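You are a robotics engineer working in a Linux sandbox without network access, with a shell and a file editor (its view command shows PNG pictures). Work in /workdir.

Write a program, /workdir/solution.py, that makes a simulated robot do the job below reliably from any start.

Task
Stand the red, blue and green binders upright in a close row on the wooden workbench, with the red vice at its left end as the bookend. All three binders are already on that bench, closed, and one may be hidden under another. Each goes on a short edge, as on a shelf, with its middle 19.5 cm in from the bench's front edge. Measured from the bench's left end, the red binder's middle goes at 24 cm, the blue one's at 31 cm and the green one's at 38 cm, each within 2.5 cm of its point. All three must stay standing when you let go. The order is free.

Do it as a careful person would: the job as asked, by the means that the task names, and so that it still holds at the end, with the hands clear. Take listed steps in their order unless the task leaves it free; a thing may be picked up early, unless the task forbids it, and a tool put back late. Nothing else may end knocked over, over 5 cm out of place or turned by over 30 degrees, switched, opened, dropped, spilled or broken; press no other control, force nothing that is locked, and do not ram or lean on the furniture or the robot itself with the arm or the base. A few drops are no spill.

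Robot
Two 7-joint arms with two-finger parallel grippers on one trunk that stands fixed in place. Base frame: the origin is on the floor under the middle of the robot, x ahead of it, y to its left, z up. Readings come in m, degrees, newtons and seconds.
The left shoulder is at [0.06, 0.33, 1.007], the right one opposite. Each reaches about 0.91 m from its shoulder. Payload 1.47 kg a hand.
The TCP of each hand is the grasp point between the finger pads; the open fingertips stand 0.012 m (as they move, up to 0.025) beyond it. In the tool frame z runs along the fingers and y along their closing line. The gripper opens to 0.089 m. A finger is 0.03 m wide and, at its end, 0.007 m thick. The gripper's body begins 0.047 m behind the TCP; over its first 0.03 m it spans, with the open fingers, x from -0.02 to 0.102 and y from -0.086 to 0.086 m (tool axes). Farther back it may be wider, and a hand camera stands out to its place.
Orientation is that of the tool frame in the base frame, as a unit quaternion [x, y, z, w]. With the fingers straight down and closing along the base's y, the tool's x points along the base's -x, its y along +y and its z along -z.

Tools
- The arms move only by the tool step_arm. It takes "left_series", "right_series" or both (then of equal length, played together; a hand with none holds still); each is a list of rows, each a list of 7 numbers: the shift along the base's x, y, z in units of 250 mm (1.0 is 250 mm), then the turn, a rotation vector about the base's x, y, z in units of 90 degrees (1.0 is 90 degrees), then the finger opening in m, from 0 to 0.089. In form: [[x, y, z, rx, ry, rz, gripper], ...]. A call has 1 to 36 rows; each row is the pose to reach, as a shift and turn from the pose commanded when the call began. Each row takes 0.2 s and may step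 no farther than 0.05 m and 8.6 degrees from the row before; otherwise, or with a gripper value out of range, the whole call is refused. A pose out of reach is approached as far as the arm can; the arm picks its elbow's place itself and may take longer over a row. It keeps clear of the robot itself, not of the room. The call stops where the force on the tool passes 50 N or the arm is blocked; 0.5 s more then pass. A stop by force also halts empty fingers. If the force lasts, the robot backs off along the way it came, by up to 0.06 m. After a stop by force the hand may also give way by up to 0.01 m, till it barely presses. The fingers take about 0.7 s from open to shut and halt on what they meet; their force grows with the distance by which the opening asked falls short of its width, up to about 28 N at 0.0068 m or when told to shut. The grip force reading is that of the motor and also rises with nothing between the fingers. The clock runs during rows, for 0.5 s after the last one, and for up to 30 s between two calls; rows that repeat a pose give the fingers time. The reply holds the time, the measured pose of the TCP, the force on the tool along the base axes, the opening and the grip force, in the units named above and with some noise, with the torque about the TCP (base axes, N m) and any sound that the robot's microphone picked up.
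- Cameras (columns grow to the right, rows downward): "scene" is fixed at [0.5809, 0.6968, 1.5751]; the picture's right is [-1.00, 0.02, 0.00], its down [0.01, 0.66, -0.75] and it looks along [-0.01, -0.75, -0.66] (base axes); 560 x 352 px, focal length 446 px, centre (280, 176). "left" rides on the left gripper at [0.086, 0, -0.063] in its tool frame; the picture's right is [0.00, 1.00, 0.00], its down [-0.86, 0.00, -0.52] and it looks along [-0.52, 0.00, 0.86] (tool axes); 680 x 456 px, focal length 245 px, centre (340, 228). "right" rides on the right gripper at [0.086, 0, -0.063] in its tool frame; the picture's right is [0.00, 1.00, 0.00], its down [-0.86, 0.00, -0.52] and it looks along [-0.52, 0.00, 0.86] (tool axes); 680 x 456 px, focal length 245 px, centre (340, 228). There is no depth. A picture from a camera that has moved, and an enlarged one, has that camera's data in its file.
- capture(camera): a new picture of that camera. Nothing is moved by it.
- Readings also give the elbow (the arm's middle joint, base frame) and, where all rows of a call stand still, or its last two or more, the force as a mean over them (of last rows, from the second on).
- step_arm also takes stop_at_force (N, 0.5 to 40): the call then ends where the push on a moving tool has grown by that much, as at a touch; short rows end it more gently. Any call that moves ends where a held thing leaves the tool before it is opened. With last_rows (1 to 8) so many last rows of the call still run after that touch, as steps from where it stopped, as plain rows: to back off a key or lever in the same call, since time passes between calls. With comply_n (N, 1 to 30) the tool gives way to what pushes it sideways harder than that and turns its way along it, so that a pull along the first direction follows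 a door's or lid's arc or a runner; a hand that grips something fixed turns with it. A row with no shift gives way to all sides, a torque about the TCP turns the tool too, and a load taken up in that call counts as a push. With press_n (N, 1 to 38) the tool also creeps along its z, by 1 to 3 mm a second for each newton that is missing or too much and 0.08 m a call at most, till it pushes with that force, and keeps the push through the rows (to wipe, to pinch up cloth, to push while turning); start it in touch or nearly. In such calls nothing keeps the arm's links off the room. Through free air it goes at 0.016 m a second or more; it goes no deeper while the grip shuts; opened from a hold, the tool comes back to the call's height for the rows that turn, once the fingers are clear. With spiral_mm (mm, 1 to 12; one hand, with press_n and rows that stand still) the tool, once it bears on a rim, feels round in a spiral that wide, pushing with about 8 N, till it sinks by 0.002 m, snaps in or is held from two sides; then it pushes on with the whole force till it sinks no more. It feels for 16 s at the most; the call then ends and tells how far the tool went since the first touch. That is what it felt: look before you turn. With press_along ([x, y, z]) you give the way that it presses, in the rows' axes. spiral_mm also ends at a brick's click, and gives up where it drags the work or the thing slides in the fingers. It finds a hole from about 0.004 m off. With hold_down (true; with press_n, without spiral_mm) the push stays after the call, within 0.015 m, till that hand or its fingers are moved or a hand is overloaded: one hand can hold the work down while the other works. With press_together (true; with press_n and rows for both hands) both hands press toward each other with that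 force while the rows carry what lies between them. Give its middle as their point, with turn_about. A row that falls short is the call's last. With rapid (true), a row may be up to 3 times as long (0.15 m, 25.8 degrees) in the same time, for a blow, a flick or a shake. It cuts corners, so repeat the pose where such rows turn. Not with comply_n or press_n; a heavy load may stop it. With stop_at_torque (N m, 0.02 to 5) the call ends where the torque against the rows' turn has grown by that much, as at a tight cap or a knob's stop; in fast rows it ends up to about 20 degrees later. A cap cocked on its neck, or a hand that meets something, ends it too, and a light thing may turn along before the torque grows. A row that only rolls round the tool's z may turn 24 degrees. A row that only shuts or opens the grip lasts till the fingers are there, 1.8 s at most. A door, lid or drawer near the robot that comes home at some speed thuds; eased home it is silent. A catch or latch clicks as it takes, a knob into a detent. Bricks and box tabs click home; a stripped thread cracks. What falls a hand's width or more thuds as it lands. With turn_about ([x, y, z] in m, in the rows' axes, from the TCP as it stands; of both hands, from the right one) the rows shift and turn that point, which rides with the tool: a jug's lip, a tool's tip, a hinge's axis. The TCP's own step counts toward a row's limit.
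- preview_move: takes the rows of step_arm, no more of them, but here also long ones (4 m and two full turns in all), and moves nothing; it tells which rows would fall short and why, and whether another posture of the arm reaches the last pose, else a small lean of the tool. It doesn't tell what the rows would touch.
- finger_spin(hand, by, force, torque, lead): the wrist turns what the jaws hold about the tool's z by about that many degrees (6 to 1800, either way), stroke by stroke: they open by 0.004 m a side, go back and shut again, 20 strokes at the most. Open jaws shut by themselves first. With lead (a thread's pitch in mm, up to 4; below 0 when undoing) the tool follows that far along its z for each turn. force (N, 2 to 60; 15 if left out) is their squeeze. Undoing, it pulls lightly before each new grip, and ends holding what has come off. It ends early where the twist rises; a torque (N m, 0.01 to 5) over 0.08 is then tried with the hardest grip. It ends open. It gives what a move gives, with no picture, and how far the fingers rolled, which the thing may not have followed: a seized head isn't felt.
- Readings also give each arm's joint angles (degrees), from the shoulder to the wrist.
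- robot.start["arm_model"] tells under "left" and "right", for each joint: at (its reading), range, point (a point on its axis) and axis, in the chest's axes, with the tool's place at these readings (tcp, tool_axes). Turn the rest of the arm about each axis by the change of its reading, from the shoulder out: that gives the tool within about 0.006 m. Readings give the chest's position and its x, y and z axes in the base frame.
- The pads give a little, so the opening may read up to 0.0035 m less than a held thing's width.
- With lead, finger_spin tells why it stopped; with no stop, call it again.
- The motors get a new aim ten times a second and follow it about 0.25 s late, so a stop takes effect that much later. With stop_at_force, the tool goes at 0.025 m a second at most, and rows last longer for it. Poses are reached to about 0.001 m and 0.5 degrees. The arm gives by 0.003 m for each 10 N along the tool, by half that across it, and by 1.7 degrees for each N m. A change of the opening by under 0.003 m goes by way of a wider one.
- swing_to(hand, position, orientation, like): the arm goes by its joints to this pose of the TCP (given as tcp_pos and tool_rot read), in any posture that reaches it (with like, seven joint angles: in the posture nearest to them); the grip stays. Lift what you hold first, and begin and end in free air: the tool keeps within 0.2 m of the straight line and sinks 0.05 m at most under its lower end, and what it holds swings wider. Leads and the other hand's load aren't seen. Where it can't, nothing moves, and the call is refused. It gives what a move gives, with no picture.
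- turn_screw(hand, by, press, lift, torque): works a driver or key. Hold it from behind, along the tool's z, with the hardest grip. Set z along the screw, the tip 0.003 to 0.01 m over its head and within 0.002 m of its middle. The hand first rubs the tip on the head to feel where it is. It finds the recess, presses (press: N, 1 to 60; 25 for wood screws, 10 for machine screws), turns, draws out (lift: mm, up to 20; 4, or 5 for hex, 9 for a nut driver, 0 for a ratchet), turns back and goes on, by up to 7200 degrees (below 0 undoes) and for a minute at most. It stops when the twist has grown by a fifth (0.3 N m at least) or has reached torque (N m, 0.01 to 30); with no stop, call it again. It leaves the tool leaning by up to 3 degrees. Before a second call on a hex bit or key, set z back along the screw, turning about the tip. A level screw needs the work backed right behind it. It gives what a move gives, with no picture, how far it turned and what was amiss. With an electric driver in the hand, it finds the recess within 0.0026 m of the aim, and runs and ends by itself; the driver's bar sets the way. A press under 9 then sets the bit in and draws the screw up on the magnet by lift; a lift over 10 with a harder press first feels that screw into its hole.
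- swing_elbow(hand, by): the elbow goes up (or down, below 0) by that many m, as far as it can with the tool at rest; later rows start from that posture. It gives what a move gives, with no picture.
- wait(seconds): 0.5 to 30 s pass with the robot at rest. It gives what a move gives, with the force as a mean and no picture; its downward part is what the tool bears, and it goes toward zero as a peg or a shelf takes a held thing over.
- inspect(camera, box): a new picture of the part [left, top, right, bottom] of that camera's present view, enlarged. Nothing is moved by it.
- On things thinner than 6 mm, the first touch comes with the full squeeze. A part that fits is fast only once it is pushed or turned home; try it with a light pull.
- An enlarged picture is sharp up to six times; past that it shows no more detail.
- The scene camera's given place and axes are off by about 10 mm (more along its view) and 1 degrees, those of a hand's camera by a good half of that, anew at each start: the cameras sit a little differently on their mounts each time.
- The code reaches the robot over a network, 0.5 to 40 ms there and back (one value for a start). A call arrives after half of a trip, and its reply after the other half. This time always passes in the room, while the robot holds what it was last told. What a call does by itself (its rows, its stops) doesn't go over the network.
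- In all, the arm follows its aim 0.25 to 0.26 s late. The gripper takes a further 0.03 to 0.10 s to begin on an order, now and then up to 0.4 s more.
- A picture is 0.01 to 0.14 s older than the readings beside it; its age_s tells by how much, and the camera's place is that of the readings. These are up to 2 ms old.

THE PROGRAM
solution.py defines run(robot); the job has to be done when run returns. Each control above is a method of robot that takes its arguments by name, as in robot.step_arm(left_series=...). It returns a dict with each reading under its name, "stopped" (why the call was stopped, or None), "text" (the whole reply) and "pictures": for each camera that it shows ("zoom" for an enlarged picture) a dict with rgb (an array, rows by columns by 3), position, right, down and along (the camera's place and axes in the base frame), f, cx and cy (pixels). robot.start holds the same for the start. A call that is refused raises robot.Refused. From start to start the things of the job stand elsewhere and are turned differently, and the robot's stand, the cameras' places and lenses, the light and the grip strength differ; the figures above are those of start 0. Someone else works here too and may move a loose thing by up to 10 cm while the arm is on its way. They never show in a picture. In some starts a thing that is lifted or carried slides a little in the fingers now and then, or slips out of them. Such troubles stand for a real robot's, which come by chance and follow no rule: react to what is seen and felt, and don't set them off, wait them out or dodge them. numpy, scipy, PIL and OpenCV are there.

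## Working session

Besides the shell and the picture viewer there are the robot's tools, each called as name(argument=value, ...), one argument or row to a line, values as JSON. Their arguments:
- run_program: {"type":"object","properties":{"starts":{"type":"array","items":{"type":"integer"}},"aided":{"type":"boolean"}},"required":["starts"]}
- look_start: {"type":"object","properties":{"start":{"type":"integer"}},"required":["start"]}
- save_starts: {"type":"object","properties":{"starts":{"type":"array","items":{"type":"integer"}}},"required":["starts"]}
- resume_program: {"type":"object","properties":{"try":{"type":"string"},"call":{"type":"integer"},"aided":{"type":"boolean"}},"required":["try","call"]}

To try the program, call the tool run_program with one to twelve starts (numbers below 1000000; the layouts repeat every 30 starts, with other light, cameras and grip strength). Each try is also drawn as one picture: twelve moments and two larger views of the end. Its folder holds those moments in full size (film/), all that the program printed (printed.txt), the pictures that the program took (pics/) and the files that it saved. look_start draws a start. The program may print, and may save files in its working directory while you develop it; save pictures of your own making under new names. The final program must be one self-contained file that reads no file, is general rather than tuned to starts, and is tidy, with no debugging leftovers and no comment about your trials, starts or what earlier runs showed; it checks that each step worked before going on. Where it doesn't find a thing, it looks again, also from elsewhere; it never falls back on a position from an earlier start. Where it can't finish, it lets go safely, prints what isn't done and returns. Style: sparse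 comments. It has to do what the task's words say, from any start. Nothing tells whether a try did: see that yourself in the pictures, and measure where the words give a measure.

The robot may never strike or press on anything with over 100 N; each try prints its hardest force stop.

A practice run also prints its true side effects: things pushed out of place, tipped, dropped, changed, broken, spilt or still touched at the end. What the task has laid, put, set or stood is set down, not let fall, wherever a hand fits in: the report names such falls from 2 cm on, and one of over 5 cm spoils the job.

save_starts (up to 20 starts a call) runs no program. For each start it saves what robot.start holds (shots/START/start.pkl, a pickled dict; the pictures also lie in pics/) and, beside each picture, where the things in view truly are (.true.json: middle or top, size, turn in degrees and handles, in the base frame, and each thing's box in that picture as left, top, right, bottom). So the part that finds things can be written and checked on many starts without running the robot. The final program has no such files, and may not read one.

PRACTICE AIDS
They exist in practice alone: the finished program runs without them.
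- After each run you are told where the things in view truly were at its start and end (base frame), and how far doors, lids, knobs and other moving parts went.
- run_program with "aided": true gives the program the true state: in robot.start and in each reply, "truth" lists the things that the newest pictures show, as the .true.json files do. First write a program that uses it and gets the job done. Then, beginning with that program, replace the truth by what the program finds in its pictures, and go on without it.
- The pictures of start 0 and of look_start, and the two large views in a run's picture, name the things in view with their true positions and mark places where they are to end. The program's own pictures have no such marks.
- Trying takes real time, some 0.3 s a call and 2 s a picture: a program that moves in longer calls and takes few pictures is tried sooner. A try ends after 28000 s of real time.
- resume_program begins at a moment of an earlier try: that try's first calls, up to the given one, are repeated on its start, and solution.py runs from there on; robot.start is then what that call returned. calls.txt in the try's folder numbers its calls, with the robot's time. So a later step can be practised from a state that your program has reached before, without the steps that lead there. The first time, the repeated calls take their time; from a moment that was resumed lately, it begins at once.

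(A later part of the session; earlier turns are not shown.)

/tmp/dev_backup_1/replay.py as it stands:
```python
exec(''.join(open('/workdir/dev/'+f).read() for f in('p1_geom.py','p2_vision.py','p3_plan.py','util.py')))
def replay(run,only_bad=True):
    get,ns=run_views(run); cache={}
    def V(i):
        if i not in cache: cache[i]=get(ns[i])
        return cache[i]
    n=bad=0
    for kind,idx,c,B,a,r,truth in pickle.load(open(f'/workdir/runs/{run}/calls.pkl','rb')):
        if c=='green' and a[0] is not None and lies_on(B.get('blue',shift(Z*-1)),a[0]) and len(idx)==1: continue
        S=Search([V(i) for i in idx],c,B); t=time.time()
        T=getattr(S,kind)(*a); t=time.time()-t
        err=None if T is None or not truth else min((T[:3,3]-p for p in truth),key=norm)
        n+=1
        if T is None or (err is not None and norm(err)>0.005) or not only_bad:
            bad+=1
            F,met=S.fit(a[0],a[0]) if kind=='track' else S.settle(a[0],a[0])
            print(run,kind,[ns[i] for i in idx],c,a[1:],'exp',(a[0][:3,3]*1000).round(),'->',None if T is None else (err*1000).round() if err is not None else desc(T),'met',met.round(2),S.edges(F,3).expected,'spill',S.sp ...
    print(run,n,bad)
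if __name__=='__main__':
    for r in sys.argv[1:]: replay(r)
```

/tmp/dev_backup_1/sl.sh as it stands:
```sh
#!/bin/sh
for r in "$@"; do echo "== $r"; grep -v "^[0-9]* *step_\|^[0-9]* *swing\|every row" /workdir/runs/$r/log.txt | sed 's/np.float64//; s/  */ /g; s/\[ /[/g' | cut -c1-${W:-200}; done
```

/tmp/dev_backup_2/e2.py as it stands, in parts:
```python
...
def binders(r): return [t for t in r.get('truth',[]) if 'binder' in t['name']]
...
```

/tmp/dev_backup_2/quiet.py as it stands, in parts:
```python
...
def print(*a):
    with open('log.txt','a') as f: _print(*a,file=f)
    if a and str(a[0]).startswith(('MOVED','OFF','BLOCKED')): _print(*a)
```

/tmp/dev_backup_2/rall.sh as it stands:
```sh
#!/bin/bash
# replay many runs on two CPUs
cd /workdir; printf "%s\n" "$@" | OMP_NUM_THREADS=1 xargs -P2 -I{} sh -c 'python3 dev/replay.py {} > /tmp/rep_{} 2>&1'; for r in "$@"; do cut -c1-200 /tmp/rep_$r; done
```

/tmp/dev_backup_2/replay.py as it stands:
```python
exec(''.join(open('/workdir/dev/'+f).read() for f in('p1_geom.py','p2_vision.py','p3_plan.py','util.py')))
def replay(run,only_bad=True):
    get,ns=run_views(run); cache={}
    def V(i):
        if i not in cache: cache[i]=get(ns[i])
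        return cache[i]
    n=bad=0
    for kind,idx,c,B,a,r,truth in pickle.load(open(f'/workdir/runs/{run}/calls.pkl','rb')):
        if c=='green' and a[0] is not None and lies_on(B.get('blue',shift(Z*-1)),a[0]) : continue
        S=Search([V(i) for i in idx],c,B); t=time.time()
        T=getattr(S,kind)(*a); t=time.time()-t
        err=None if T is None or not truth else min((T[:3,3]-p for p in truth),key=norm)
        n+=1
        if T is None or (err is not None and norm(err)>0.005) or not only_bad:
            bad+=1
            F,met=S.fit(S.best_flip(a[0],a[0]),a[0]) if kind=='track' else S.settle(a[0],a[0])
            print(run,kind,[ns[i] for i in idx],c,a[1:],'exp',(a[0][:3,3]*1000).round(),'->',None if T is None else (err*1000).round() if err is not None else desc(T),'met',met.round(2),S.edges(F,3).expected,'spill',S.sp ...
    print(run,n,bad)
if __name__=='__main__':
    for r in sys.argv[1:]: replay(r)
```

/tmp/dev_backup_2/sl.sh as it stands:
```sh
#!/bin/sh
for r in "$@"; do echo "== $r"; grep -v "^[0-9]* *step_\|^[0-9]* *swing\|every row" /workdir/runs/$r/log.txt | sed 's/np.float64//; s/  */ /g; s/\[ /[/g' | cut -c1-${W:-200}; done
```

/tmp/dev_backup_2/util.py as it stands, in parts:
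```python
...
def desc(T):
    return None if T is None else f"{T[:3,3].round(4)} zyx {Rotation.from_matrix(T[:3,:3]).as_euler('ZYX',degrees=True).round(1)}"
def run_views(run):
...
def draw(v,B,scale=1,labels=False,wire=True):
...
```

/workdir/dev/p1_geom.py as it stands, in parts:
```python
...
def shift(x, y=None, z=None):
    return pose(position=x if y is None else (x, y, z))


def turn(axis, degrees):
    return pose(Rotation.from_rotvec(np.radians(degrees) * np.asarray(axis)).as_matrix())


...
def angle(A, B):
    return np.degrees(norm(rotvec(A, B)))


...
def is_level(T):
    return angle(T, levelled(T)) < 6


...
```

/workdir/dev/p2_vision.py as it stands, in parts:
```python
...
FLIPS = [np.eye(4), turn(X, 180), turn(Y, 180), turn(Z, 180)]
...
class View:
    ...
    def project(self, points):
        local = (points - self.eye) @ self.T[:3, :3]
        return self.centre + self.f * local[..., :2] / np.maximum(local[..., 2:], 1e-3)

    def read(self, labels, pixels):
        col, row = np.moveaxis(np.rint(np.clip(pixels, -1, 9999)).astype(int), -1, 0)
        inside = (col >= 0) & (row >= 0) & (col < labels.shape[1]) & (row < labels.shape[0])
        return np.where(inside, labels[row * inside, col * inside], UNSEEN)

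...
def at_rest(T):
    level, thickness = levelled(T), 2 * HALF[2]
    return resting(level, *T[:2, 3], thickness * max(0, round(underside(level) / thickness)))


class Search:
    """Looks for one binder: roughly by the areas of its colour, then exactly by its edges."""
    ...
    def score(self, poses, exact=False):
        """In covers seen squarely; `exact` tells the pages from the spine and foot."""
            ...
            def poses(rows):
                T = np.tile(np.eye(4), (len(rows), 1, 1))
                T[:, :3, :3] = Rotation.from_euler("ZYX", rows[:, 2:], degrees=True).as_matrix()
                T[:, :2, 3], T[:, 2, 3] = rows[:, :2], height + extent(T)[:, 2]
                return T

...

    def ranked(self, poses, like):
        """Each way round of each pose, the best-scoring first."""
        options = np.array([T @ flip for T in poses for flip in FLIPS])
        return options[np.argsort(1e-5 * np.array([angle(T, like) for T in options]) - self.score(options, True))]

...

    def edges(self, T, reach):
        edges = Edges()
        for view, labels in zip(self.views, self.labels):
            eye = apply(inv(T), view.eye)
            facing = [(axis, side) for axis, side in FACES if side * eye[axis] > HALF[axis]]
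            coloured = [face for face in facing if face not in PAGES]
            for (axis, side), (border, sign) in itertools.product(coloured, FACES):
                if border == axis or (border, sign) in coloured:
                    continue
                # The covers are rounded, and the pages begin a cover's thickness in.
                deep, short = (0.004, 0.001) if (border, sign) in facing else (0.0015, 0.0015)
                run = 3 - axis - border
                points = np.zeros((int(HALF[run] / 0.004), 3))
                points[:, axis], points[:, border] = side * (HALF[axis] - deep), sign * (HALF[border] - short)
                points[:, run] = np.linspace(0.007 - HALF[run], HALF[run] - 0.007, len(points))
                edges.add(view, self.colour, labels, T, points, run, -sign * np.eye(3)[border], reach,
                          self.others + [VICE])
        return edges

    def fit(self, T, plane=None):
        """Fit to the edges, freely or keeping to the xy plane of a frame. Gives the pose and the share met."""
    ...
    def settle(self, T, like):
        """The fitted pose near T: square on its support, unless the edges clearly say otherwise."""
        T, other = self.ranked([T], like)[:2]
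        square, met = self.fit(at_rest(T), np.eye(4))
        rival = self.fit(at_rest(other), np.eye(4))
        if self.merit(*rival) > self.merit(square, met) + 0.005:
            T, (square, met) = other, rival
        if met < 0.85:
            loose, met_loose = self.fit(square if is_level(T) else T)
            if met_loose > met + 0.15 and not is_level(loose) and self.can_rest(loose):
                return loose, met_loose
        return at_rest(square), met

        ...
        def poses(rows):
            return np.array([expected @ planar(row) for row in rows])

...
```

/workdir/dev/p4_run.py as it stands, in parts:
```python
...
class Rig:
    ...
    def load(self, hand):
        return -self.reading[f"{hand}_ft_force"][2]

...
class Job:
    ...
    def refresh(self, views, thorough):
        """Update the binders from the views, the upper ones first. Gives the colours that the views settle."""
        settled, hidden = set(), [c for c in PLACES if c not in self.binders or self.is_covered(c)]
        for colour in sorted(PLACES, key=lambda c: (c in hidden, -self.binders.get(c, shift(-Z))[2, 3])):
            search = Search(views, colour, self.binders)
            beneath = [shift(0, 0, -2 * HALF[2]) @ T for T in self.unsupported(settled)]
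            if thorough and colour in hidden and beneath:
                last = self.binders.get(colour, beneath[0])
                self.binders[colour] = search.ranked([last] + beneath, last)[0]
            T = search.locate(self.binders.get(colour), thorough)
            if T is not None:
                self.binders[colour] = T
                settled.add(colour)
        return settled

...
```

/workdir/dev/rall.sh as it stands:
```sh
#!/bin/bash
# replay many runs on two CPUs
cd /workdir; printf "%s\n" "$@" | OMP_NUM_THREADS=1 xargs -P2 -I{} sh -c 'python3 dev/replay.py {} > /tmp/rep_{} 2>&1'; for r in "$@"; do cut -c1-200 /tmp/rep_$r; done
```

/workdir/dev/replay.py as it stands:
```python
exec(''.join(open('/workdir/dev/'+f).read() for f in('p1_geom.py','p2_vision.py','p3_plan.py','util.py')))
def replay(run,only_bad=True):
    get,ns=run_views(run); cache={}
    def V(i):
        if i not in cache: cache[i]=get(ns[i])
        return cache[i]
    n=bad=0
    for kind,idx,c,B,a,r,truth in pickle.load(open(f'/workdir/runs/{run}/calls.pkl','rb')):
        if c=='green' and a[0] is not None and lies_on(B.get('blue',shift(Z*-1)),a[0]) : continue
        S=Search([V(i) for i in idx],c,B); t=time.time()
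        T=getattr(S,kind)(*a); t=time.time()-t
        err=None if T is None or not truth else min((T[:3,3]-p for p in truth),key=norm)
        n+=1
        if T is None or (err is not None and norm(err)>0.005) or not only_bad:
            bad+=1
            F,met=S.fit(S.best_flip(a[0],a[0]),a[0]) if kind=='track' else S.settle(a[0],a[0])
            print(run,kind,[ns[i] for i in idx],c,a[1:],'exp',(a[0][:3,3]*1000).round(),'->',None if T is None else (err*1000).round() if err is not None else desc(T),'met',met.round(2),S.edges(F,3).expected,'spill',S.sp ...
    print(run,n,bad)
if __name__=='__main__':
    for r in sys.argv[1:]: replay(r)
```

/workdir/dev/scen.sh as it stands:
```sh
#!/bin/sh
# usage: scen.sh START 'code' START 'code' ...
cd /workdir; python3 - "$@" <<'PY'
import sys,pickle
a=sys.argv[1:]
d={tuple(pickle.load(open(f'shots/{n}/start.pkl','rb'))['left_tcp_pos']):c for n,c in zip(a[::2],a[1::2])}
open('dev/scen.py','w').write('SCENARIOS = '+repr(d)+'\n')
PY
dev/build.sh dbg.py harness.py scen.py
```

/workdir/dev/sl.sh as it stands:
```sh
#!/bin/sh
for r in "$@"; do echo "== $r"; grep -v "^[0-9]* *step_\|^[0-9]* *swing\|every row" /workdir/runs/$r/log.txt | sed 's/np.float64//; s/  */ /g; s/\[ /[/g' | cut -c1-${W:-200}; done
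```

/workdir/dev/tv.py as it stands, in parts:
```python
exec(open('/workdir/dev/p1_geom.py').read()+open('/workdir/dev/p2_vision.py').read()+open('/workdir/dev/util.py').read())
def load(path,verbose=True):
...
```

```bash
cd /workdir && sed -i 's/S.best_flip(a\[0\],a\[0\])/S.best_flip(a[0])/; s/        if c==.green. and a\[0\] is not None and lies_on.*/        hid = c=="green" and a[0] is not None and lies_on(B.get("blue",shift(Z*-1)),a[0])/; s/if T is None or (err/if (T is None and not hid and kind!="track") or (err/' dev/replay.py && time dev/rall.sh 025_start5 025_start2 025_start8 025_start3 023_start0 023_start22 2>&1 | cut -c1-170
```

```text
025_start5 locate [48] red (False,) exp [ 165. -321.   25.] -> [2. 5. 0.] met 0.86 [29. 66.  6.] spill False 0.1
025_start5 locate [78] red (False,) exp [ 135. -323.   25.] -> [2. 4. 0.] met 0.71 [21. 66.  6.] spill False 0.2
025_start5 locate [100] red (False,) exp [ 104. -324.   25.] -> [1. 6. 0.] met 0.93 [15. 60.  0.] spill False 0.1
025_start5 locate [150, 151] green (True,) exp [  62. -642.   25.] -> [-1. -9.  0.] met 0.53 [66. 74. 10.] spill False 0.3
025_start5 locate [160, 161] green (True,) exp [  60. -641.   25.] -> [-1. -9.  0.] met 0.53 [66. 74. 10.] spill False 0.3
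025_start5 locate [170, 171] green (True,) exp [  62. -641.   25.] -> [-1. -9.  0.] met 0.53 [66. 74. 10.] spill False 0.4
025_start5 locate [180, 181] green (True,) exp [  63. -642.   25.] -> [-1. -9.  0.] met 0.53 [66. 74. 10.] spill False 0.4
025_start5 locate [190, 191] green (True,) exp [  61. -641.   25.] -> [-1. -9.  0.] met 0.55 [66. 74. 10.] spill False 0.3
025_start5 locate [200, 201] green (True,) exp [  63. -642.   25.] -> [-1. -9.  0.] met 0.55 [66. 74. 10.] spill False 0.3
025_start5 locate [209, 210] green (True,) exp [  62. -641.   25.] -> [-1. -9.  0.] met 0.53 [66. 74. 10.] spill False 0.3
025_start5 locate [219, 220] green (True,) exp [  61. -641.   25.] -> [-1. -9.  0.] met 0.53 [66. 74. 10.] spill False 0.3
025_start5 locate [229, 230] green (True,) exp [  62. -641.   25.] -> [-1. -9.  0.] met 0.53 [66. 74. 10.] spill False 0.3
025_start5 locate [238, 239] green (True,) exp [  60. -641.   25.] -> [ -1. -10.   0.] met 0.53 [66. 74. 10.] spill False 0.3
025_start5 locate [248, 249] green (True,) exp [  61. -641.   25.] -> [ -1. -10.   0.] met 0.53 [66. 74. 10.] spill False 0.3
025_start5 locate [258, 259] green (True,) exp [  60. -641.   25.] -> [ -1. -10.   0.] met 0.53 [66. 74. 10.] spill False 0.3
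025_start5 108 15
025_start2 locate [81, 82] green (True,) exp [ 131. -632.   25.] -> [-1. -8.  0.] met 0.62 [68. 69.  6.] spill False 0.3
025_start2 locate [91, 92] green (True,) exp [ 132. -633.   25.] -> [-1. -8.  0.] met 0.62 [68. 69.  6.] spill False 0.3
025_start2 68 2
025_start8 locate [156, 157] green (True,) exp [  67. -625.   25.] -> [-0. -6.  0.] met 0.79 [104. 122.   6.] spill False 0.3
025_start8 68 1
025_start3 62 0
023_start0 47 0
023_start22 47 0
real	1m23.156s
user	2m38.294s
sys	0m3.352s
```

```bash
cd /workdir && cat > dev/x2.py <<'EOF'
exec(open('/workdir/dev/replay.py').read().split("def replay")[0])
run,want=sys.argv[1],int(sys.argv[2])
get,ns=run_views(run)
for kind,idx,c,B,a,r,truth in pickle.load(open(f'/workdir/runs/{run}/calls.pkl','rb')):
    if ns[idx[0]]==want and c=='green':
        S=Search([get(ns[i]) for i in idx],c,B)
        for T in S.ranked([a[0]],a[0]):
            F,met=S.fit(at_rest(T),np.eye(4)); print(desc(T),S.score(T[None],True).round(3),'->',desc(F),met.round(2),S.score(F[None],True).round(3))
            for T2 in S.ranked([F],F)[:2]:
                F2,met=S.fit(T2,np.eye(4)); print('      ',desc(F2),met.round(2),S.score(F2[None],True).round(3))
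EOF
python3 dev/x2.py 025_start5 150; python3 dev/x2.py 025_start8 156
```

```text
[ 0.0623 -0.6418  0.025 ] zyx [   5.7   -0.  -180. ] [0.042] -> [ 0.069  -0.6253  0.0254] zyx [   1.    -0.2 -177.7] 0.53 [0.117]
       [ 0.0689 -0.6254  0.0257] zyx [   1.    -0.2 -177.7] 0.53 [0.117]
       [ 0.069  -0.6253  0.0255] zyx [-179.     0.2   -2.3] 0.53 [0.117]
[ 0.0623 -0.6418  0.025 ] zyx [-174.3    0.    -0. ] [0.041] -> [ 0.0692 -0.6252  0.0252] zyx [-178.9    0.2   -2.4] 0.53 [0.119]
       [ 0.0691 -0.6253  0.0255] zyx [-178.9    0.1   -2.4] 0.53 [0.117]
       [ 0.069  -0.6253  0.0256] zyx [   1.    -0.2 -177.6] 0.53 [0.117]
[ 0.0623 -0.6418  0.025 ] zyx [-174.3    0.   180. ] [0.029] -> [ 0.0694 -0.617   0.0248] zyx [-179.9   -0.  -180. ] 0.94 [0.15]
       [ 0.0694 -0.617   0.0248] zyx [-179.9   -0.  -180. ] 0.94 [0.15]
       [ 0.0694 -0.617   0.0247] zyx [ 0.1  0.  -0. ] 0.94 [0.152]
[ 0.0623 -0.6418  0.025 ] zyx [ 5.7 -0.   0. ] [0.029] -> [ 0.0693 -0.617   0.0248] zyx [ 0.1  0.  -0. ] 0.94 [0.15]
       [ 0.0694 -0.617   0.0247] zyx [ 0.1  0.  -0. ] 0.94 [0.152]
       [ 0.0694 -0.617   0.0248] zyx [-179.9   -0.  -180. ] 0.94 [0.15]
[ 0.0668 -0.6251  0.025 ] zyx [   3.5    0.  -180. ] [0.712] -> [ 0.0909 -0.6213  0.0269] zyx [   2.5   -0.1 -177. ] 0.79 [0.844]
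       [ 0.0909 -0.6214  0.027 ] zyx [   2.5    0.1 -177. ] 0.79 [0.847]
       [ 0.0909 -0.6213  0.027 ] zyx [-177.4   -0.1   -3. ] 0.79 [0.836]
[ 0.0668 -0.6251  0.025 ] zyx [-176.5   -0.    -0. ] [0.707] -> [ 0.0909 -0.6213  0.0269] zyx [-177.4    0.    -3. ] 0.79 [0.836]
       [ 0.0909 -0.6214  0.027 ] zyx [   2.5    0.1 -177. ] 0.79 [0.848]
       [ 0.0909 -0.6213  0.027 ] zyx [-177.4   -0.1   -3. ] 0.79 [0.836]
[ 0.0668 -0.6251  0.025 ] zyx [3.5 0.  0. ] [0.698] -> [ 0.0908 -0.614   0.0248] zyx [2.1 0.  0. ] 1.0 [0.883]
       [ 0.0908 -0.6139  0.0248] zyx [ 2.1  0.  -0. ] 1.0 [0.883]
       [ 0.0907 -0.614   0.0247] zyx [-177.8    0.   180. ] 1.0 [0.874]
[ 0.0668 -0.6251  0.025 ] zyx [-176.5   -0.   180. ] [0.693] -> [ 0.0907 -0.614   0.0248] zyx [-177.8    0.   180. ] 1.0 [0.874]
       [ 0.0908 -0.6139  0.0248] zyx [ 2.1  0.  -0. ] 1.0 [0.883]
       [ 0.0907 -0.614   0.0247] zyx [-177.8    0.   180. ] 1.0 [0.874]
```

```bash
cd /workdir && python3 - <<'EOF'
p='dev/p2_vision.py'; s=open(p).read()
a=s.index("    def ranked("); b=s.index("    def edges(")
s=s[:a]+'''    def likeliest(self, *poses):
        """The best-scoring of the poses, each taken every way round."""
        options = np.array([T @ flip for T in poses for flip in FLIPS])
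        return options[np.argmax(self.score(options, True) - 1e-5 * np.array([angle(T, poses[0]) for T in options]))]

    def merit(self, T, met):
        return self.score(T[None], True)[0] + 0.2 * met

'''+s[b:]
a=s.index("        T, other = self.ranked("); b=s.index("            if met_loose >")
s=s[:a]+'''        fits = [self.fit(at_rest(T @ flip), np.eye(4)) for flip in FLIPS]
        square, met = max(fits, key=lambda fit: self.merit(*fit) - 1e-5 * angle(fit[0], like))
        if met < 0.85:
            loose, met_loose = self.fit(square if is_level(T) else self.likeliest(T))
'''+s[b:]
s=s.replace("best_flip","likeliest")
open(p,'w').write(s)
p='dev/p4_run.py'; s=open(p).read()
s=s.replace('''                last = self.binders.get(colour, beneath[0])
                self.binders[colour] = search.ranked([last] + beneath, last)[0]
''','''                self.binders[colour] = search.likeliest(self.binders.get(colour, beneath[0]), *beneath)
''')
open(p,'w').write(s)
EOF
sed -i 's/best_flip/likeliest/' dev/replay.py; time dev/rall.sh 025_start5 025_start2 025_start8 025_start3 023_start0 023_start22 2>&1 | cut -c1-170
```

```text
025_start5 locate [48] red (False,) exp [ 165. -321.   25.] -> [2. 5. 0.] met 0.86 [29. 66.  6.] spill False 0.3
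025_start5 locate [78] red (False,) exp [ 135. -323.   25.] -> [2. 4. 0.] met 0.71 [21. 66.  6.] spill False 0.4
025_start5 108 2
025_start2 68 0
025_start8 68 0
025_start3 62 0
023_start0 47 0
023_start22 locate [39, 40] green (True,) exp [  60. -605.   25.] -> [-0. -8.  0.] met 0.74 [35. 74.  2.] spill False 0.5
023_start22 47 1
real	2m1.374s
user	3m53.910s
sys	0m2.861s
```

```bash
cd /workdir && cat > dev/x2.py <<'EOF'
exec(open('/workdir/dev/replay.py').read().split("def replay")[0])
run,want=sys.argv[1],int(sys.argv[2])
get,ns=run_views(run)
for kind,idx,c,B,a,r,truth in pickle.load(open(f'/workdir/runs/{run}/calls.pkl','rb')):
    if ns[idx[0]]==want and c=='green':
        S=Search([get(ns[i]) for i in idx],c,B); print({k:desc(T) for k,T in B.items()})
        for f in FLIPS:
            T=a[0]@f
            F,met=S.fit(at_rest(T),np.eye(4)); print(desc(T),S.score(T[None],True).round(3),'->',desc(F),met.round(2),S.score(F[None],True).round(3),S.score(at_rest(F)[None],True).round(3),S.edges(at_rest(F),3).met(at_rest(F)).round(2))
EOF
python3 dev/x2.py 023_start22 39; ls runs/023_start22/pics | sed -n '18,24p'
```

```text
{'red': '[ 0.0704 -0.3191  0.025 ] zyx [-0.1  0.   0. ]', 'blue': '[ 0.0168 -0.6023  0.075 ] zyx [-0.7  0.   0. ]', 'green': '[ 0.0602 -0.605   0.025 ] zyx [-0.1 -0.  -0. ]'}
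[ 0.0602 -0.605   0.025 ] zyx [-0.1 -0.  -0. ] [0.116] -> [ 0.0693 -0.6129  0.0259] zyx [-0.1 -0.1  0. ] 0.75 [0.151] [0.151] 0.75
[ 0.0602 -0.605   0.025 ] zyx [ -0.1  -0.  180. ] [0.048] -> [ 0.0698 -0.623   0.0249] zyx [  -0.1    0.  -179.8] 0.74 [0.16] [0.159] 0.74
[ 0.0602 -0.605   0.025 ] zyx [ 179.9    0.  -180. ] [0.116] -> [ 0.0694 -0.6129  0.0258] zyx [179.9   0.1 179.9] 0.75 [0.151] [0.154] 0.75
[ 0.0602 -0.605   0.025 ] zyx [179.9   0.    0. ] [0.048] -> [ 0.07   -0.623   0.0247] zyx [180.   -0.   -0.2] 0.74 [0.159] [0.16] 0.74
015_right.png
018_right.json
018_right.png
020_right.json
020_right.png
021_left.json
021_left.png
```

```bash
cd /workdir && cat dev/util.py | head -50; cat > dev/x3.py <<'EOF'
exec(open('/workdir/dev/replay.py').read().split("def replay")[0])
run=sys.argv[1]
fs=sorted(glob.glob(f'/workdir/runs/{run}/pics/*.png'))
print([f.split('/')[-1] for f in fs][10:16])
EOF
python3 dev/x3.py 023_start22
```

```text
import os
def degrade(rgb):
    k=os.environ.get('DEG')
    if not k: return rgb
    x=rgb.astype(np.float32); r=np.random.default_rng(1)
    if 'dark' in k: x=x*0.55+r.normal(size=x.shape)*3
    if 'bright' in k: x=x*1.4
    if 'blur' in k: x=cv2.GaussianBlur(x,(0,0),1.3)
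    if 'noise' in k: x=x+r.normal(size=x.shape)*9
    if 'warm' in k: x=x*(1.25,1,0.82)
    if 'cold' in k: x=x*(0.8,1,1.25)
    if 'magenta' in k: x=x*(1.12,0.88,1.12)
    return np.uint8(np.clip(x,0,255))
import pickle,sys,time,glob,json,re
from PIL import Image
import numpy as np
np.set_printoptions(precision=4,suppress=True,linewidth=200)
def pic(png):
    d=json.load(open(png[:-4]+'.json')); d['rgb']=degrade(np.asarray(Image.open(png).convert('RGB'))); return d
PAL=np.array([[150,150,150],[0,0,0],[220,180,110],[255,0,0],[0,0,255],[0,220,0],[255,255,255]],np.uint8)
def desc(T):
    return None if T is None else f"{T[:3,3].round(4)} zyx {Rotation.from_matrix(T[:3,:3]).as_euler('ZYX',degrees=True).round(1)}"
def run_views(run):
    bench,cs=pickle.load(open(f'/workdir/runs/{run}/calib.pkl','rb'))
    cams={}
    for h,(e,w) in cs.items():
        f=[f for f in sorted(glob.glob(f'/workdir/runs/{run}/pics/*_{h}.png')) if '/000_' not in f][0]
        c=Camera(pic(f)['rgb']); c.error=e; cams[h]=c
    def get(n):
        f=glob.glob(f'/workdir/runs/{run}/pics/{n:03d}_*.png')[0]
        p=pic(f); v=View(cams[f.split('_')[-1][:-4]],p); v.place(bench); v.rgb=p['rgb']; return v
    return get,[int(f.split('/')[-1][:3]) for f in sorted(glob.glob(f'/workdir/runs/{run}/pics/*.png')) if '/000_' not in f]
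def draw(v,B,scale=1,labels=False,wire=True):
    im=cv2.resize((PAL[v.labels] if labels else v.rgb).copy(),None,fx=scale,fy=scale,interpolation=cv2.INTER_NEAREST if labels else cv2.INTER_CUBIC)
    P=lambda p:tuple(int(x) for x in np.rint(np.clip((p+0.5)*scale-0.5,-5000,5000)))
    for c,T in B.items():
        q=v.project(Box(T).corners())
        if wire:
          for i in range(8):
            for k in (1,2,4):
                if not i&k: cv2.line(im,P(q[i]),P(q[i|k]),(255,255,0),1)
        e=Search([v],c,B).edges(T,3)
        for _,pts,pix,n,run in e.parts:
            for p in pix: cv2.circle(im,P(p),1,(0,255,255),-1)
    return im
def stand(c): return shift(0,0,-SKIM)@upright(*PLACES[c],0)
['020_right.png', '021_left.png', '023_right.png', '030_left.png', '039_left.png', '040_right.png']
```

```bash
cd /workdir && cat > dev/x3.py <<'EOF'
exec(open('/workdir/dev/replay.py').read().split("def replay")[0])
get,ns=run_views('023_start22')
B=dict(blue=shift(0.0168,-0.6023,0.075)@turn(Z,-0.7),green=shift(0.0693,-0.6129,0.025))
out=[]
for n in (39,40):
    v=get(n); c=v.project(np.array([0.07,-0.62,0.03])).astype(int)
    row=[]
    for lab in (False,True):
        im=draw(v,B,2,lab,False); x0=max(0,c[0]*2-300); y0=max(0,c[1]*2-200)
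        row.append(im[y0:y0+400,x0:x0+600])
    out.append(np.hstack(row))
Image.fromarray(np.vstack(out)).save('/tmp/a.png')
EOF
python3 dev/x3.py
```

```text
(no output)
```

View /tmp/a.png

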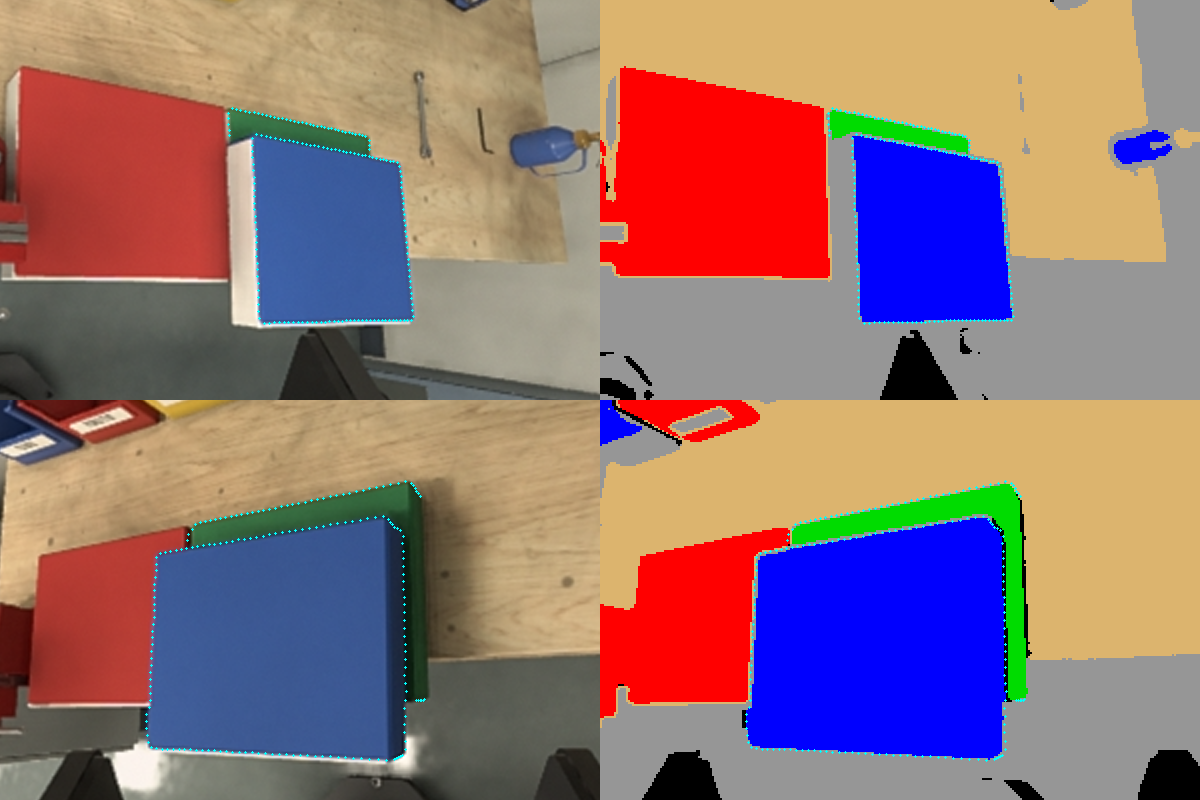

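```bash
cd /workdir && sed -i 's/self.merit(\*fit) - 1e-5 \* angle(fit\[0\], like)/self.merit(*fit) - 1e-4 * angle(fit[0], like)/' dev/p2_vision.py && dev/scen.sh 5 'shove(job,"red",0.10)' 1 'SLIP["red"]=1' 3 'SLIP["red"]=2' 4 'SLIP["blue"]=2' 7 'SLIP["blue"]=3' 2 'SLIP["green"]=2' 8 'SLIP["blue"]=4' 6 'SLIP["blue"]=1'
```

```text
1185 solution.py
```

run_program(
  starts=[5,1,3,4,7,2,8,6],
  aided=true,
)

```text
start 5: the program ran to its end; ended at 437 s after 205 calls; force stops 0; side effects: none; picture: runs/026_start5/film.png
truly, at the start (base frame, m): report binder middle [0.65, 0.08, 0.925], turned 26.0 degrees; fitting bench top top [0.905, -0.35, 0.9], turned -90.0 degrees; report binder middle [0.64, -0.205, 0.975], turned 50.0 degrees; report binder middle [0.65, -0.215, 0.925], turned 20.0 degrees; vice screw bar middle [0.5, 0.31, 0.946], turned to -0.0 degrees (shut 0.0, open 200.0); vice jaw middle [0.574, 0.31, 0.97], slid to -0.0 (shut 0.0, open 0.08)
truly, at the end (base frame, m): report binder middle [0.774, 0.165, 1.045], turned 90.0 degrees; fitting bench top top [0.905, -0.35, 0.9], turned -90.0 degrees; report binder middle [0.775, 0.09, 1.045], turned 91.0 degrees; report binder middle [0.772, 0.015, 1.045], turned 90.0 degrees; vice jaw middle [0.574, 0.31, 0.97], slid to -0.0 (shut 0.0, open 0.08); vice screw bar middle [0.5, 0.31, 0.946], turned to -0.0 degrees (shut 0.0, open 200.0)
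truly, parts that move: vice screw bar turns from 0 (shut) to 200 (open) degrees: -0 at the start, -0 to -0 on the way, -0 at the end; vice jaw slides from 0 (shut) to 80 (open) mm: -0 at the start, -0 to -0 on the way, -0 at the end
The green binder seems to have been moved; planning again.
The green binder seems to have been moved; planning again.
The green binder seems to have been moved; planning again.
All three binders stand in their places.

start 1: the program ran to its end; ended at 366 s after 175 calls; force stops 0; side effects: none; picture: runs/026_start1/film.png
truly, at the start (base frame, m): report binder middle [0.55, 0.13, 0.925], turned 26.0 degrees; fitting bench top top [0.805, -0.3, 0.9], turned -90.0 degrees; report binder middle [0.54, -0.155, 0.975], turned 50.0 degrees; report binder middle [0.55, -0.165, 0.925], turned 20.0 degrees; vice screw bar middle [0.4, 0.36, 0.946], turned to -0.0 degrees (shut 0.0, open 200.0); vice jaw middle [0.474, 0.36, 0.97], slid to -0.0 (shut 0.0, open 0.08)
truly, at the end (base frame, m): report binder middle [0.673, 0.213, 1.045], turned 90.0 degrees; fitting bench top top [0.805, -0.3, 0.9], turned -90.0 degrees; report binder middle [0.675, 0.139, 1.045], turned 90.0 degrees; report binder middle [0.673, 0.062, 1.045], turned 89.0 degrees; vice jaw middle [0.474, 0.36, 0.97], slid to -0.0 (shut 0.0, open 0.08); vice screw bar middle [0.4, 0.36, 0.946], turned to -0.0 degrees (shut 0.0, open 200.0)
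truly, parts that move: vice screw bar turns from 0 (shut) to 200 (open) degrees: -0 at the start, -0 to -0 on the way, -0 at the end; vice jaw slides from 0 (shut) to 80 (open) mm: -0 at the start, -0 to -0 on the way, -0 at the end
Trouble with the red binder: harness slip
The green binder seems to have been moved; planning again.
The green binder seems to have been moved; planning again.
The green binder seems to have been moved; planning again.
All three binders stand in their places.

start 3: the program ran to its end; ended at 252 s after 102 calls; force stops 0; side effects: none; picture: runs/026_start3/film.png
truly, at the start (base frame, m): report binder middle [0.6, 0.13, 0.925], turned 26.0 degrees; fitting bench top top [0.855, -0.3, 0.9], turned -90.0 degrees; report binder middle [0.59, -0.155, 0.975], turned 50.0 degrees; report binder middle [0.6, -0.165, 0.925], turned 20.0 degrees; vice screw bar middle [0.45, 0.36, 0.946], turned to -0.0 degrees (shut 0.0, open 200.0); vice jaw middle [0.525, 0.36, 0.97], slid to -0.0 (shut 0.0, open 0.08)
truly, at the end (base frame, m): report binder middle [0.621, 0.128, 0.932], turned 104.0 degrees; fitting bench top top [0.855, -0.3, 0.9], turned -90.0 degrees; report binder middle [0.547, -0.196, 0.975], turned 5.0 degrees; report binder middle [0.604, -0.184, 0.925], turned 3.0 degrees; vice jaw middle [0.525, 0.36, 0.97], slid to -0.0 (shut 0.0, open 0.08); vice screw bar middle [0.45, 0.36, 0.946], turned to -0.0 degrees (shut 0.0, open 200.0)
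truly, parts that move: vice screw bar turns from 0 (shut) to 200 (open) degrees: -0 at the start, -0 to -0 on the way, -0 at the end; vice jaw slides from 0 (shut) to 80 (open) mm: -0 at the start, -0 to -0 on the way, -0 at the end
Trouble with the red binder: harness slip
Trouble with the blue binder: stopped in row 15 (right hand): the held thing left the tool; the commanded pose is now the measured one
Not done: the red binder is not seen standing in its place.
Not done: the blue binder is not seen standing in its place.
Not done: the green binder is not seen standing in its place.

start 4: the program ran to its end; ended at 297 s after 151 calls; force stops 0; side effects: none; picture: runs/026_start4/film.png
truly, at the start (base frame, m): report binder middle [0.6, 0.08, 0.925], turned 26.0 degrees; fitting bench top top [0.855, -0.35, 0.9], turned -90.0 degrees; report binder middle [0.59, -0.205, 0.975], turned 50.0 degrees; report binder middle [0.6, -0.215, 0.925], turned 20.0 degrees; vice screw bar middle [0.45, 0.31, 0.946], turned to -0.0 degrees (shut 0.0, open 200.0); vice jaw middle [0.524, 0.31, 0.97], slid to -0.0 (shut 0.0, open 0.08)
truly, at the end (base frame, m): report binder middle [0.723, 0.164, 1.045], turned 90.0 degrees; fitting bench top top [0.855, -0.35, 0.9], turned -90.0 degrees; report binder middle [0.721, 0.088, 1.045], turned 90.0 degrees; report binder middle [0.72, 0.014, 1.045], turned 90.0 degrees; vice jaw middle [0.524, 0.31, 0.97], slid to -0.0 (shut 0.0, open 0.08); vice screw bar middle [0.45, 0.31, 0.946], turned to -0.0 degrees (shut 0.0, open 200.0)
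truly, parts that move: vice screw bar turns from 0 (shut) to 200 (open) degrees: -0 at the start, -0 to -0 on the way, -0 at the end; vice jaw slides from 0 (shut) to 80 (open) mm: -0 at the start, -0 to -0 on the way, -0 at the end
Trouble with the blue binder: harness slip
All three binders stand in their places.

start 7: the program ran to its end; ended at 446 s after 183 calls; force stops 1, the hardest at 58 N; side effects: none; picture: runs/026_start7/film.png
truly, at the start (base frame, m): report binder middle [0.6, 0.18, 0.925], turned 26.0 degrees; fitting bench top top [0.855, -0.25, 0.9], turned -90.0 degrees; report binder middle [0.59, -0.105, 0.975], turned 50.0 degrees; report binder middle [0.6, -0.115, 0.925], turned 20.0 degrees; vice screw bar middle [0.45, 0.41, 0.946], turned to -0.0 degrees (shut 0.0, open 200.0); vice jaw middle [0.524, 0.41, 0.97], slid to -0.0 (shut 0.0, open 0.08)
truly, at the end (base frame, m): report binder middle [0.725, 0.264, 1.045], turned 89.0 degrees; fitting bench top top [0.855, -0.25, 0.9], turned -90.0 degrees; report binder middle [0.661, 0.076, 0.963], turned -90.0 degrees; report binder middle [0.6, -0.115, 0.925], turned -130.0 degrees; vice jaw middle [0.524, 0.41, 0.97], slid to -0.0 (shut 0.0, open 0.08); vice screw bar middle [0.45, 0.41, 0.946], turned to -0.0 degrees (shut 0.0, open 200.0)
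truly, parts that move: vice screw bar turns from 0 (shut) to 200 (open) degrees: -0 at the start, -0 to -0 on the way, -0 at the end; vice jaw slides from 0 (shut) to 80 (open) mm: -0 at the start, -0 to -0 on the way, -0 at the end
Trouble with the blue binder: harness slip
Trouble with the blue binder: stopped in row 4 (right hand): the force on the tool changed by as much as was asked; the commanded pose now lies on the row's line, as far along as the tool got
Trouble with the blue binder: stopped in row 3 (right hand): the force on the tool changed by as much as was asked; the commanded pose now lies on the row's line, as far along as the tool got
Trouble with the blue binder: stopped in row 2 (right hand): the force on the tool changed by as much as was asked; the commanded pose now lies on the row's line, as far along as the tool got
The blue binder seems to have been moved; planning again.
The blue binder seems to have been moved; planning again.
The blue binder seems to have been moved; planning again.
Trouble with the blue binder: stopped in row 2 (left hand): the force on the tool changed by as much as was asked; the commanded pose now lies on the row's line, as far along as the tool got
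Trouble with the blue binder: it is not between the fingers
Not done: the blue binder is not seen standing in its place.
Not done: the green binder is not seen standing in its place.

start 2: the program ran to its end; ended at 282 s after 138 calls; force stops 0; side effects: none; picture: runs/026_start2/film.png
truly, at the start (base frame, m): report binder middle [0.55, 0.18, 0.925], turned 26.0 degrees; fitting bench top top [0.805, -0.25, 0.9], turned -90.0 degrees; report binder middle [0.54, -0.105, 0.975], turned 50.0 degrees; report binder middle [0.55, -0.115, 0.925], turned 20.0 degrees; vice screw bar middle [0.4, 0.41, 0.946], turned to -0.0 degrees (shut 0.0, open 200.0); vice jaw middle [0.475, 0.41, 0.97], slid to -0.0 (shut 0.0, open 0.08)
truly, at the end (base frame, m): report binder middle [0.673, 0.264, 1.045], turned 90.0 degrees; fitting bench top top [0.805, -0.25, 0.9], turned -90.0 degrees; report binder middle [0.672, 0.188, 1.045], turned 90.0 degrees; report binder middle [0.675, 0.114, 1.045], turned 90.0 degrees; vice jaw middle [0.475, 0.41, 0.97], slid to -0.0 (shut 0.0, open 0.08); vice screw bar middle [0.4, 0.41, 0.946], turned to -0.0 degrees (shut 0.0, open 200.0)
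truly, parts that move: vice screw bar turns from 0 (shut) to 200 (open) degrees: -0 at the start, -0 to -0 on the way, -0 at the end; vice jaw slides from 0 (shut) to 80 (open) mm: -0 at the start, -0 to -0 on the way, -0 at the end
Trouble with the green binder: harness slip
All three binders stand in their places.

start 8: the program ran to its end; ended at 394 s after 128 calls; force stops 0; side effects: binder s1 on the floor; picture: runs/026_start8/film.png
truly, at the start (base frame, m): report binder middle [0.65, 0.13, 0.925], turned 26.0 degrees; fitting bench top top [0.905, -0.3, 0.9], turned -90.0 degrees; report binder middle [0.64, -0.155, 0.975], turned 50.0 degrees; report binder middle [0.65, -0.165, 0.925], turned 20.0 degrees; vice screw bar middle [0.5, 0.36, 0.946], turned to -0.0 degrees (shut 0.0, open 200.0); vice jaw middle [0.575, 0.36, 0.97], slid to -0.0 (shut 0.0, open 0.08)
truly, at the end (base frame, m): report binder middle [0.776, 0.214, 1.045], turned 90.0 degrees; fitting bench top top [0.905, -0.3, 0.9], turned -90.0 degrees; report binder middle [0.468, -0.634, 0.025], turned 58.0 degrees; report binder middle [0.644, -0.508, 0.925], turned 8.0 degrees; vice jaw middle [0.575, 0.36, 0.97], slid to -0.0 (shut 0.0, open 0.08); vice screw bar middle [0.5, 0.36, 0.946], turned to -0.0 degrees (shut 0.0, open 200.0)
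truly, parts that move: vice screw bar turns from 0 (shut) to 200 (open) degrees: -0 at the start, -0 to -0 on the way, -0 at the end; vice jaw slides from 0 (shut) to 80 (open) mm: -0 at the start, -0 to -0 on the way, -0 at the end
Trouble with the blue binder: harness slip
Not done: the blue binder is not seen standing in its place.
Not done: the green binder is not seen standing in its place.

start 6: the program ran to its end; ended at 339 s after 176 calls; force stops 0; side effects: none; picture: runs/026_start6/film.png
truly, at the start (base frame, m): report binder middle [0.6, 0.13, 0.925], turned 26.0 degrees; fitting bench top top [0.855, -0.3, 0.9], turned -90.0 degrees; report binder middle [0.59, -0.155, 0.975], turned 50.0 degrees; report binder middle [0.6, -0.165, 0.925], turned 20.0 degrees; vice screw bar middle [0.45, 0.36, 0.946], turned to -0.0 degrees (shut 0.0, open 200.0); vice jaw middle [0.524, 0.36, 0.97], slid to -0.0 (shut 0.0, open 0.08)
truly, at the end (base frame, m): report binder middle [0.721, 0.212, 1.045], turned 89.0 degrees; fitting bench top top [0.855, -0.3, 0.9], turned -90.0 degrees; report binder middle [0.726, 0.139, 1.045], turned 90.0 degrees; report binder middle [0.723, 0.063, 1.045], turned 90.0 degrees; vice jaw middle [0.524, 0.36, 0.97], slid to -0.0 (shut 0.0, open 0.08); vice screw bar middle [0.45, 0.36, 0.946], turned to -0.0 degrees (shut 0.0, open 200.0)
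truly, parts that move: vice screw bar turns from 0 (shut) to 200 (open) degrees: -0 at the start, -0 to -0 on the way, -0 at the end; vice jaw slides from 0 (shut) to 80 (open) mm: -0 at the start, -0 to -0 on the way, -0 at the end
Trouble with the blue binder: harness slip
Trouble with the blue binder: it has shifted in the fingers
All three binders stand in their places.
```

```bash
cd /workdir && W=170 dev/sl.sh 026_start3 | sed -n '/HARNESS slip/,$p'; sed 's/  */ /g; s/\[ /[/g; s/ q \[.*\] / /' runs/026_start3/log.txt | grep -A16 "PLAN ('Carry', 'blue" | cut -c1-170
```

```text
HARNESS slip red
REFRESH 2 5.7 red [90 -320 25] [13 0 0] err [-1 2 -7] | blue [66 -625 75] [1 0 0] err [0 1 0] | green? [66 -625 25] [1 0 0] err [-8 9 0]
PLAN ('Push', 'blue', 'right', ('hook', 65), 0.089, (0.0)) 0.6
REFRESH 1 0.5 red [90 -320 25] [14 0 0] err [-1 2 -7] | blue [65 -625 75] [1 0 0] err [-1 1 0] | green? [66 -625 25] [1 0 0] err [-8 9 0]
REFRESH 2 1.4 red [90 -320 25] [13 0 0] err [-1 2 -7] | blue [20 -627 75] [1 0 0] err [0 1 0] | green [74 -633 25] [-178 0 180] err [0 1 0]
57 preview right_series right hand would fall short: row 10 (row 10: the arm is stretched; short by 0.058 m and 0.0 degrees; no clear posture reaches the last pose from h
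61 preview left_series left hand would fall short: row 1, 2, 3, 4, 5 (row 1: the arm is stretched; short by 0.176 m and 23.0 degrees; another posture of the arm reaches t
64 preview right_series right hand would fall short: row 10 (row 10: the arm is stretched; short by 0.073 m and 0.0 degrees; no clear posture reaches the last pose from h
68 preview left_series left hand would fall short: row 1, 2, 3, 4, 5 (row 1: the arm is stretched; short by 0.127 m and 16.0 degrees; another posture of the arm reaches t
PLAN ('Push', 'blue', 'right', ('drag', 60), 0.089, (0.0)) 0.6
REFRESH 1 1.2 red [90 -320 25] [14 0 0] err [-1 2 -7] | blue [20 -627 75] [1 0 0] err [0 1 0] | green [74 -633 25] [-179 0 -180] err [0 1 0]
REFRESH 2 20.0 red [91 -320 25] [13 0 0] err [0 2 -7] | blue [16 -489 75] [7 0 0] err [0 1 -3] | green [74 -633 25] [-179 0 180] err [0 1 0]
85 preview right_series right hand would fall short: row 1 (row 1: the arm is stretched; short by 0.025 m and 5.0 degrees; another posture of the arm reaches the last pos
89 preview left_series left hand would fall short: row 1, 7, 8, 9, 10 (row 1: the arm is stretched; short by 0.017 m and 7.0 degrees; no clear posture reaches the last po
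PLAN ('Push', 'blue', 'right', ('hook', 55), 0.089, (0.0)) 0.4
REFRESH 1 2.3 red [90 -319 25] [14 0 0] err [-1 3 -7] | blue [16 -488 75] [7 0 0] err [0 2 -3] | green? [74 -633 25] [-179 0 180] err [0 1 0]
REFRESH 2 2.9 red [91 -320 25] [13 0 0] err [0 2 -7] | blue [17 -645 75] [7 0 0] err [0 1 0] | green [74 -633 25] [-179 0 180] err [0 1 0]
PLAN None 0.7
```

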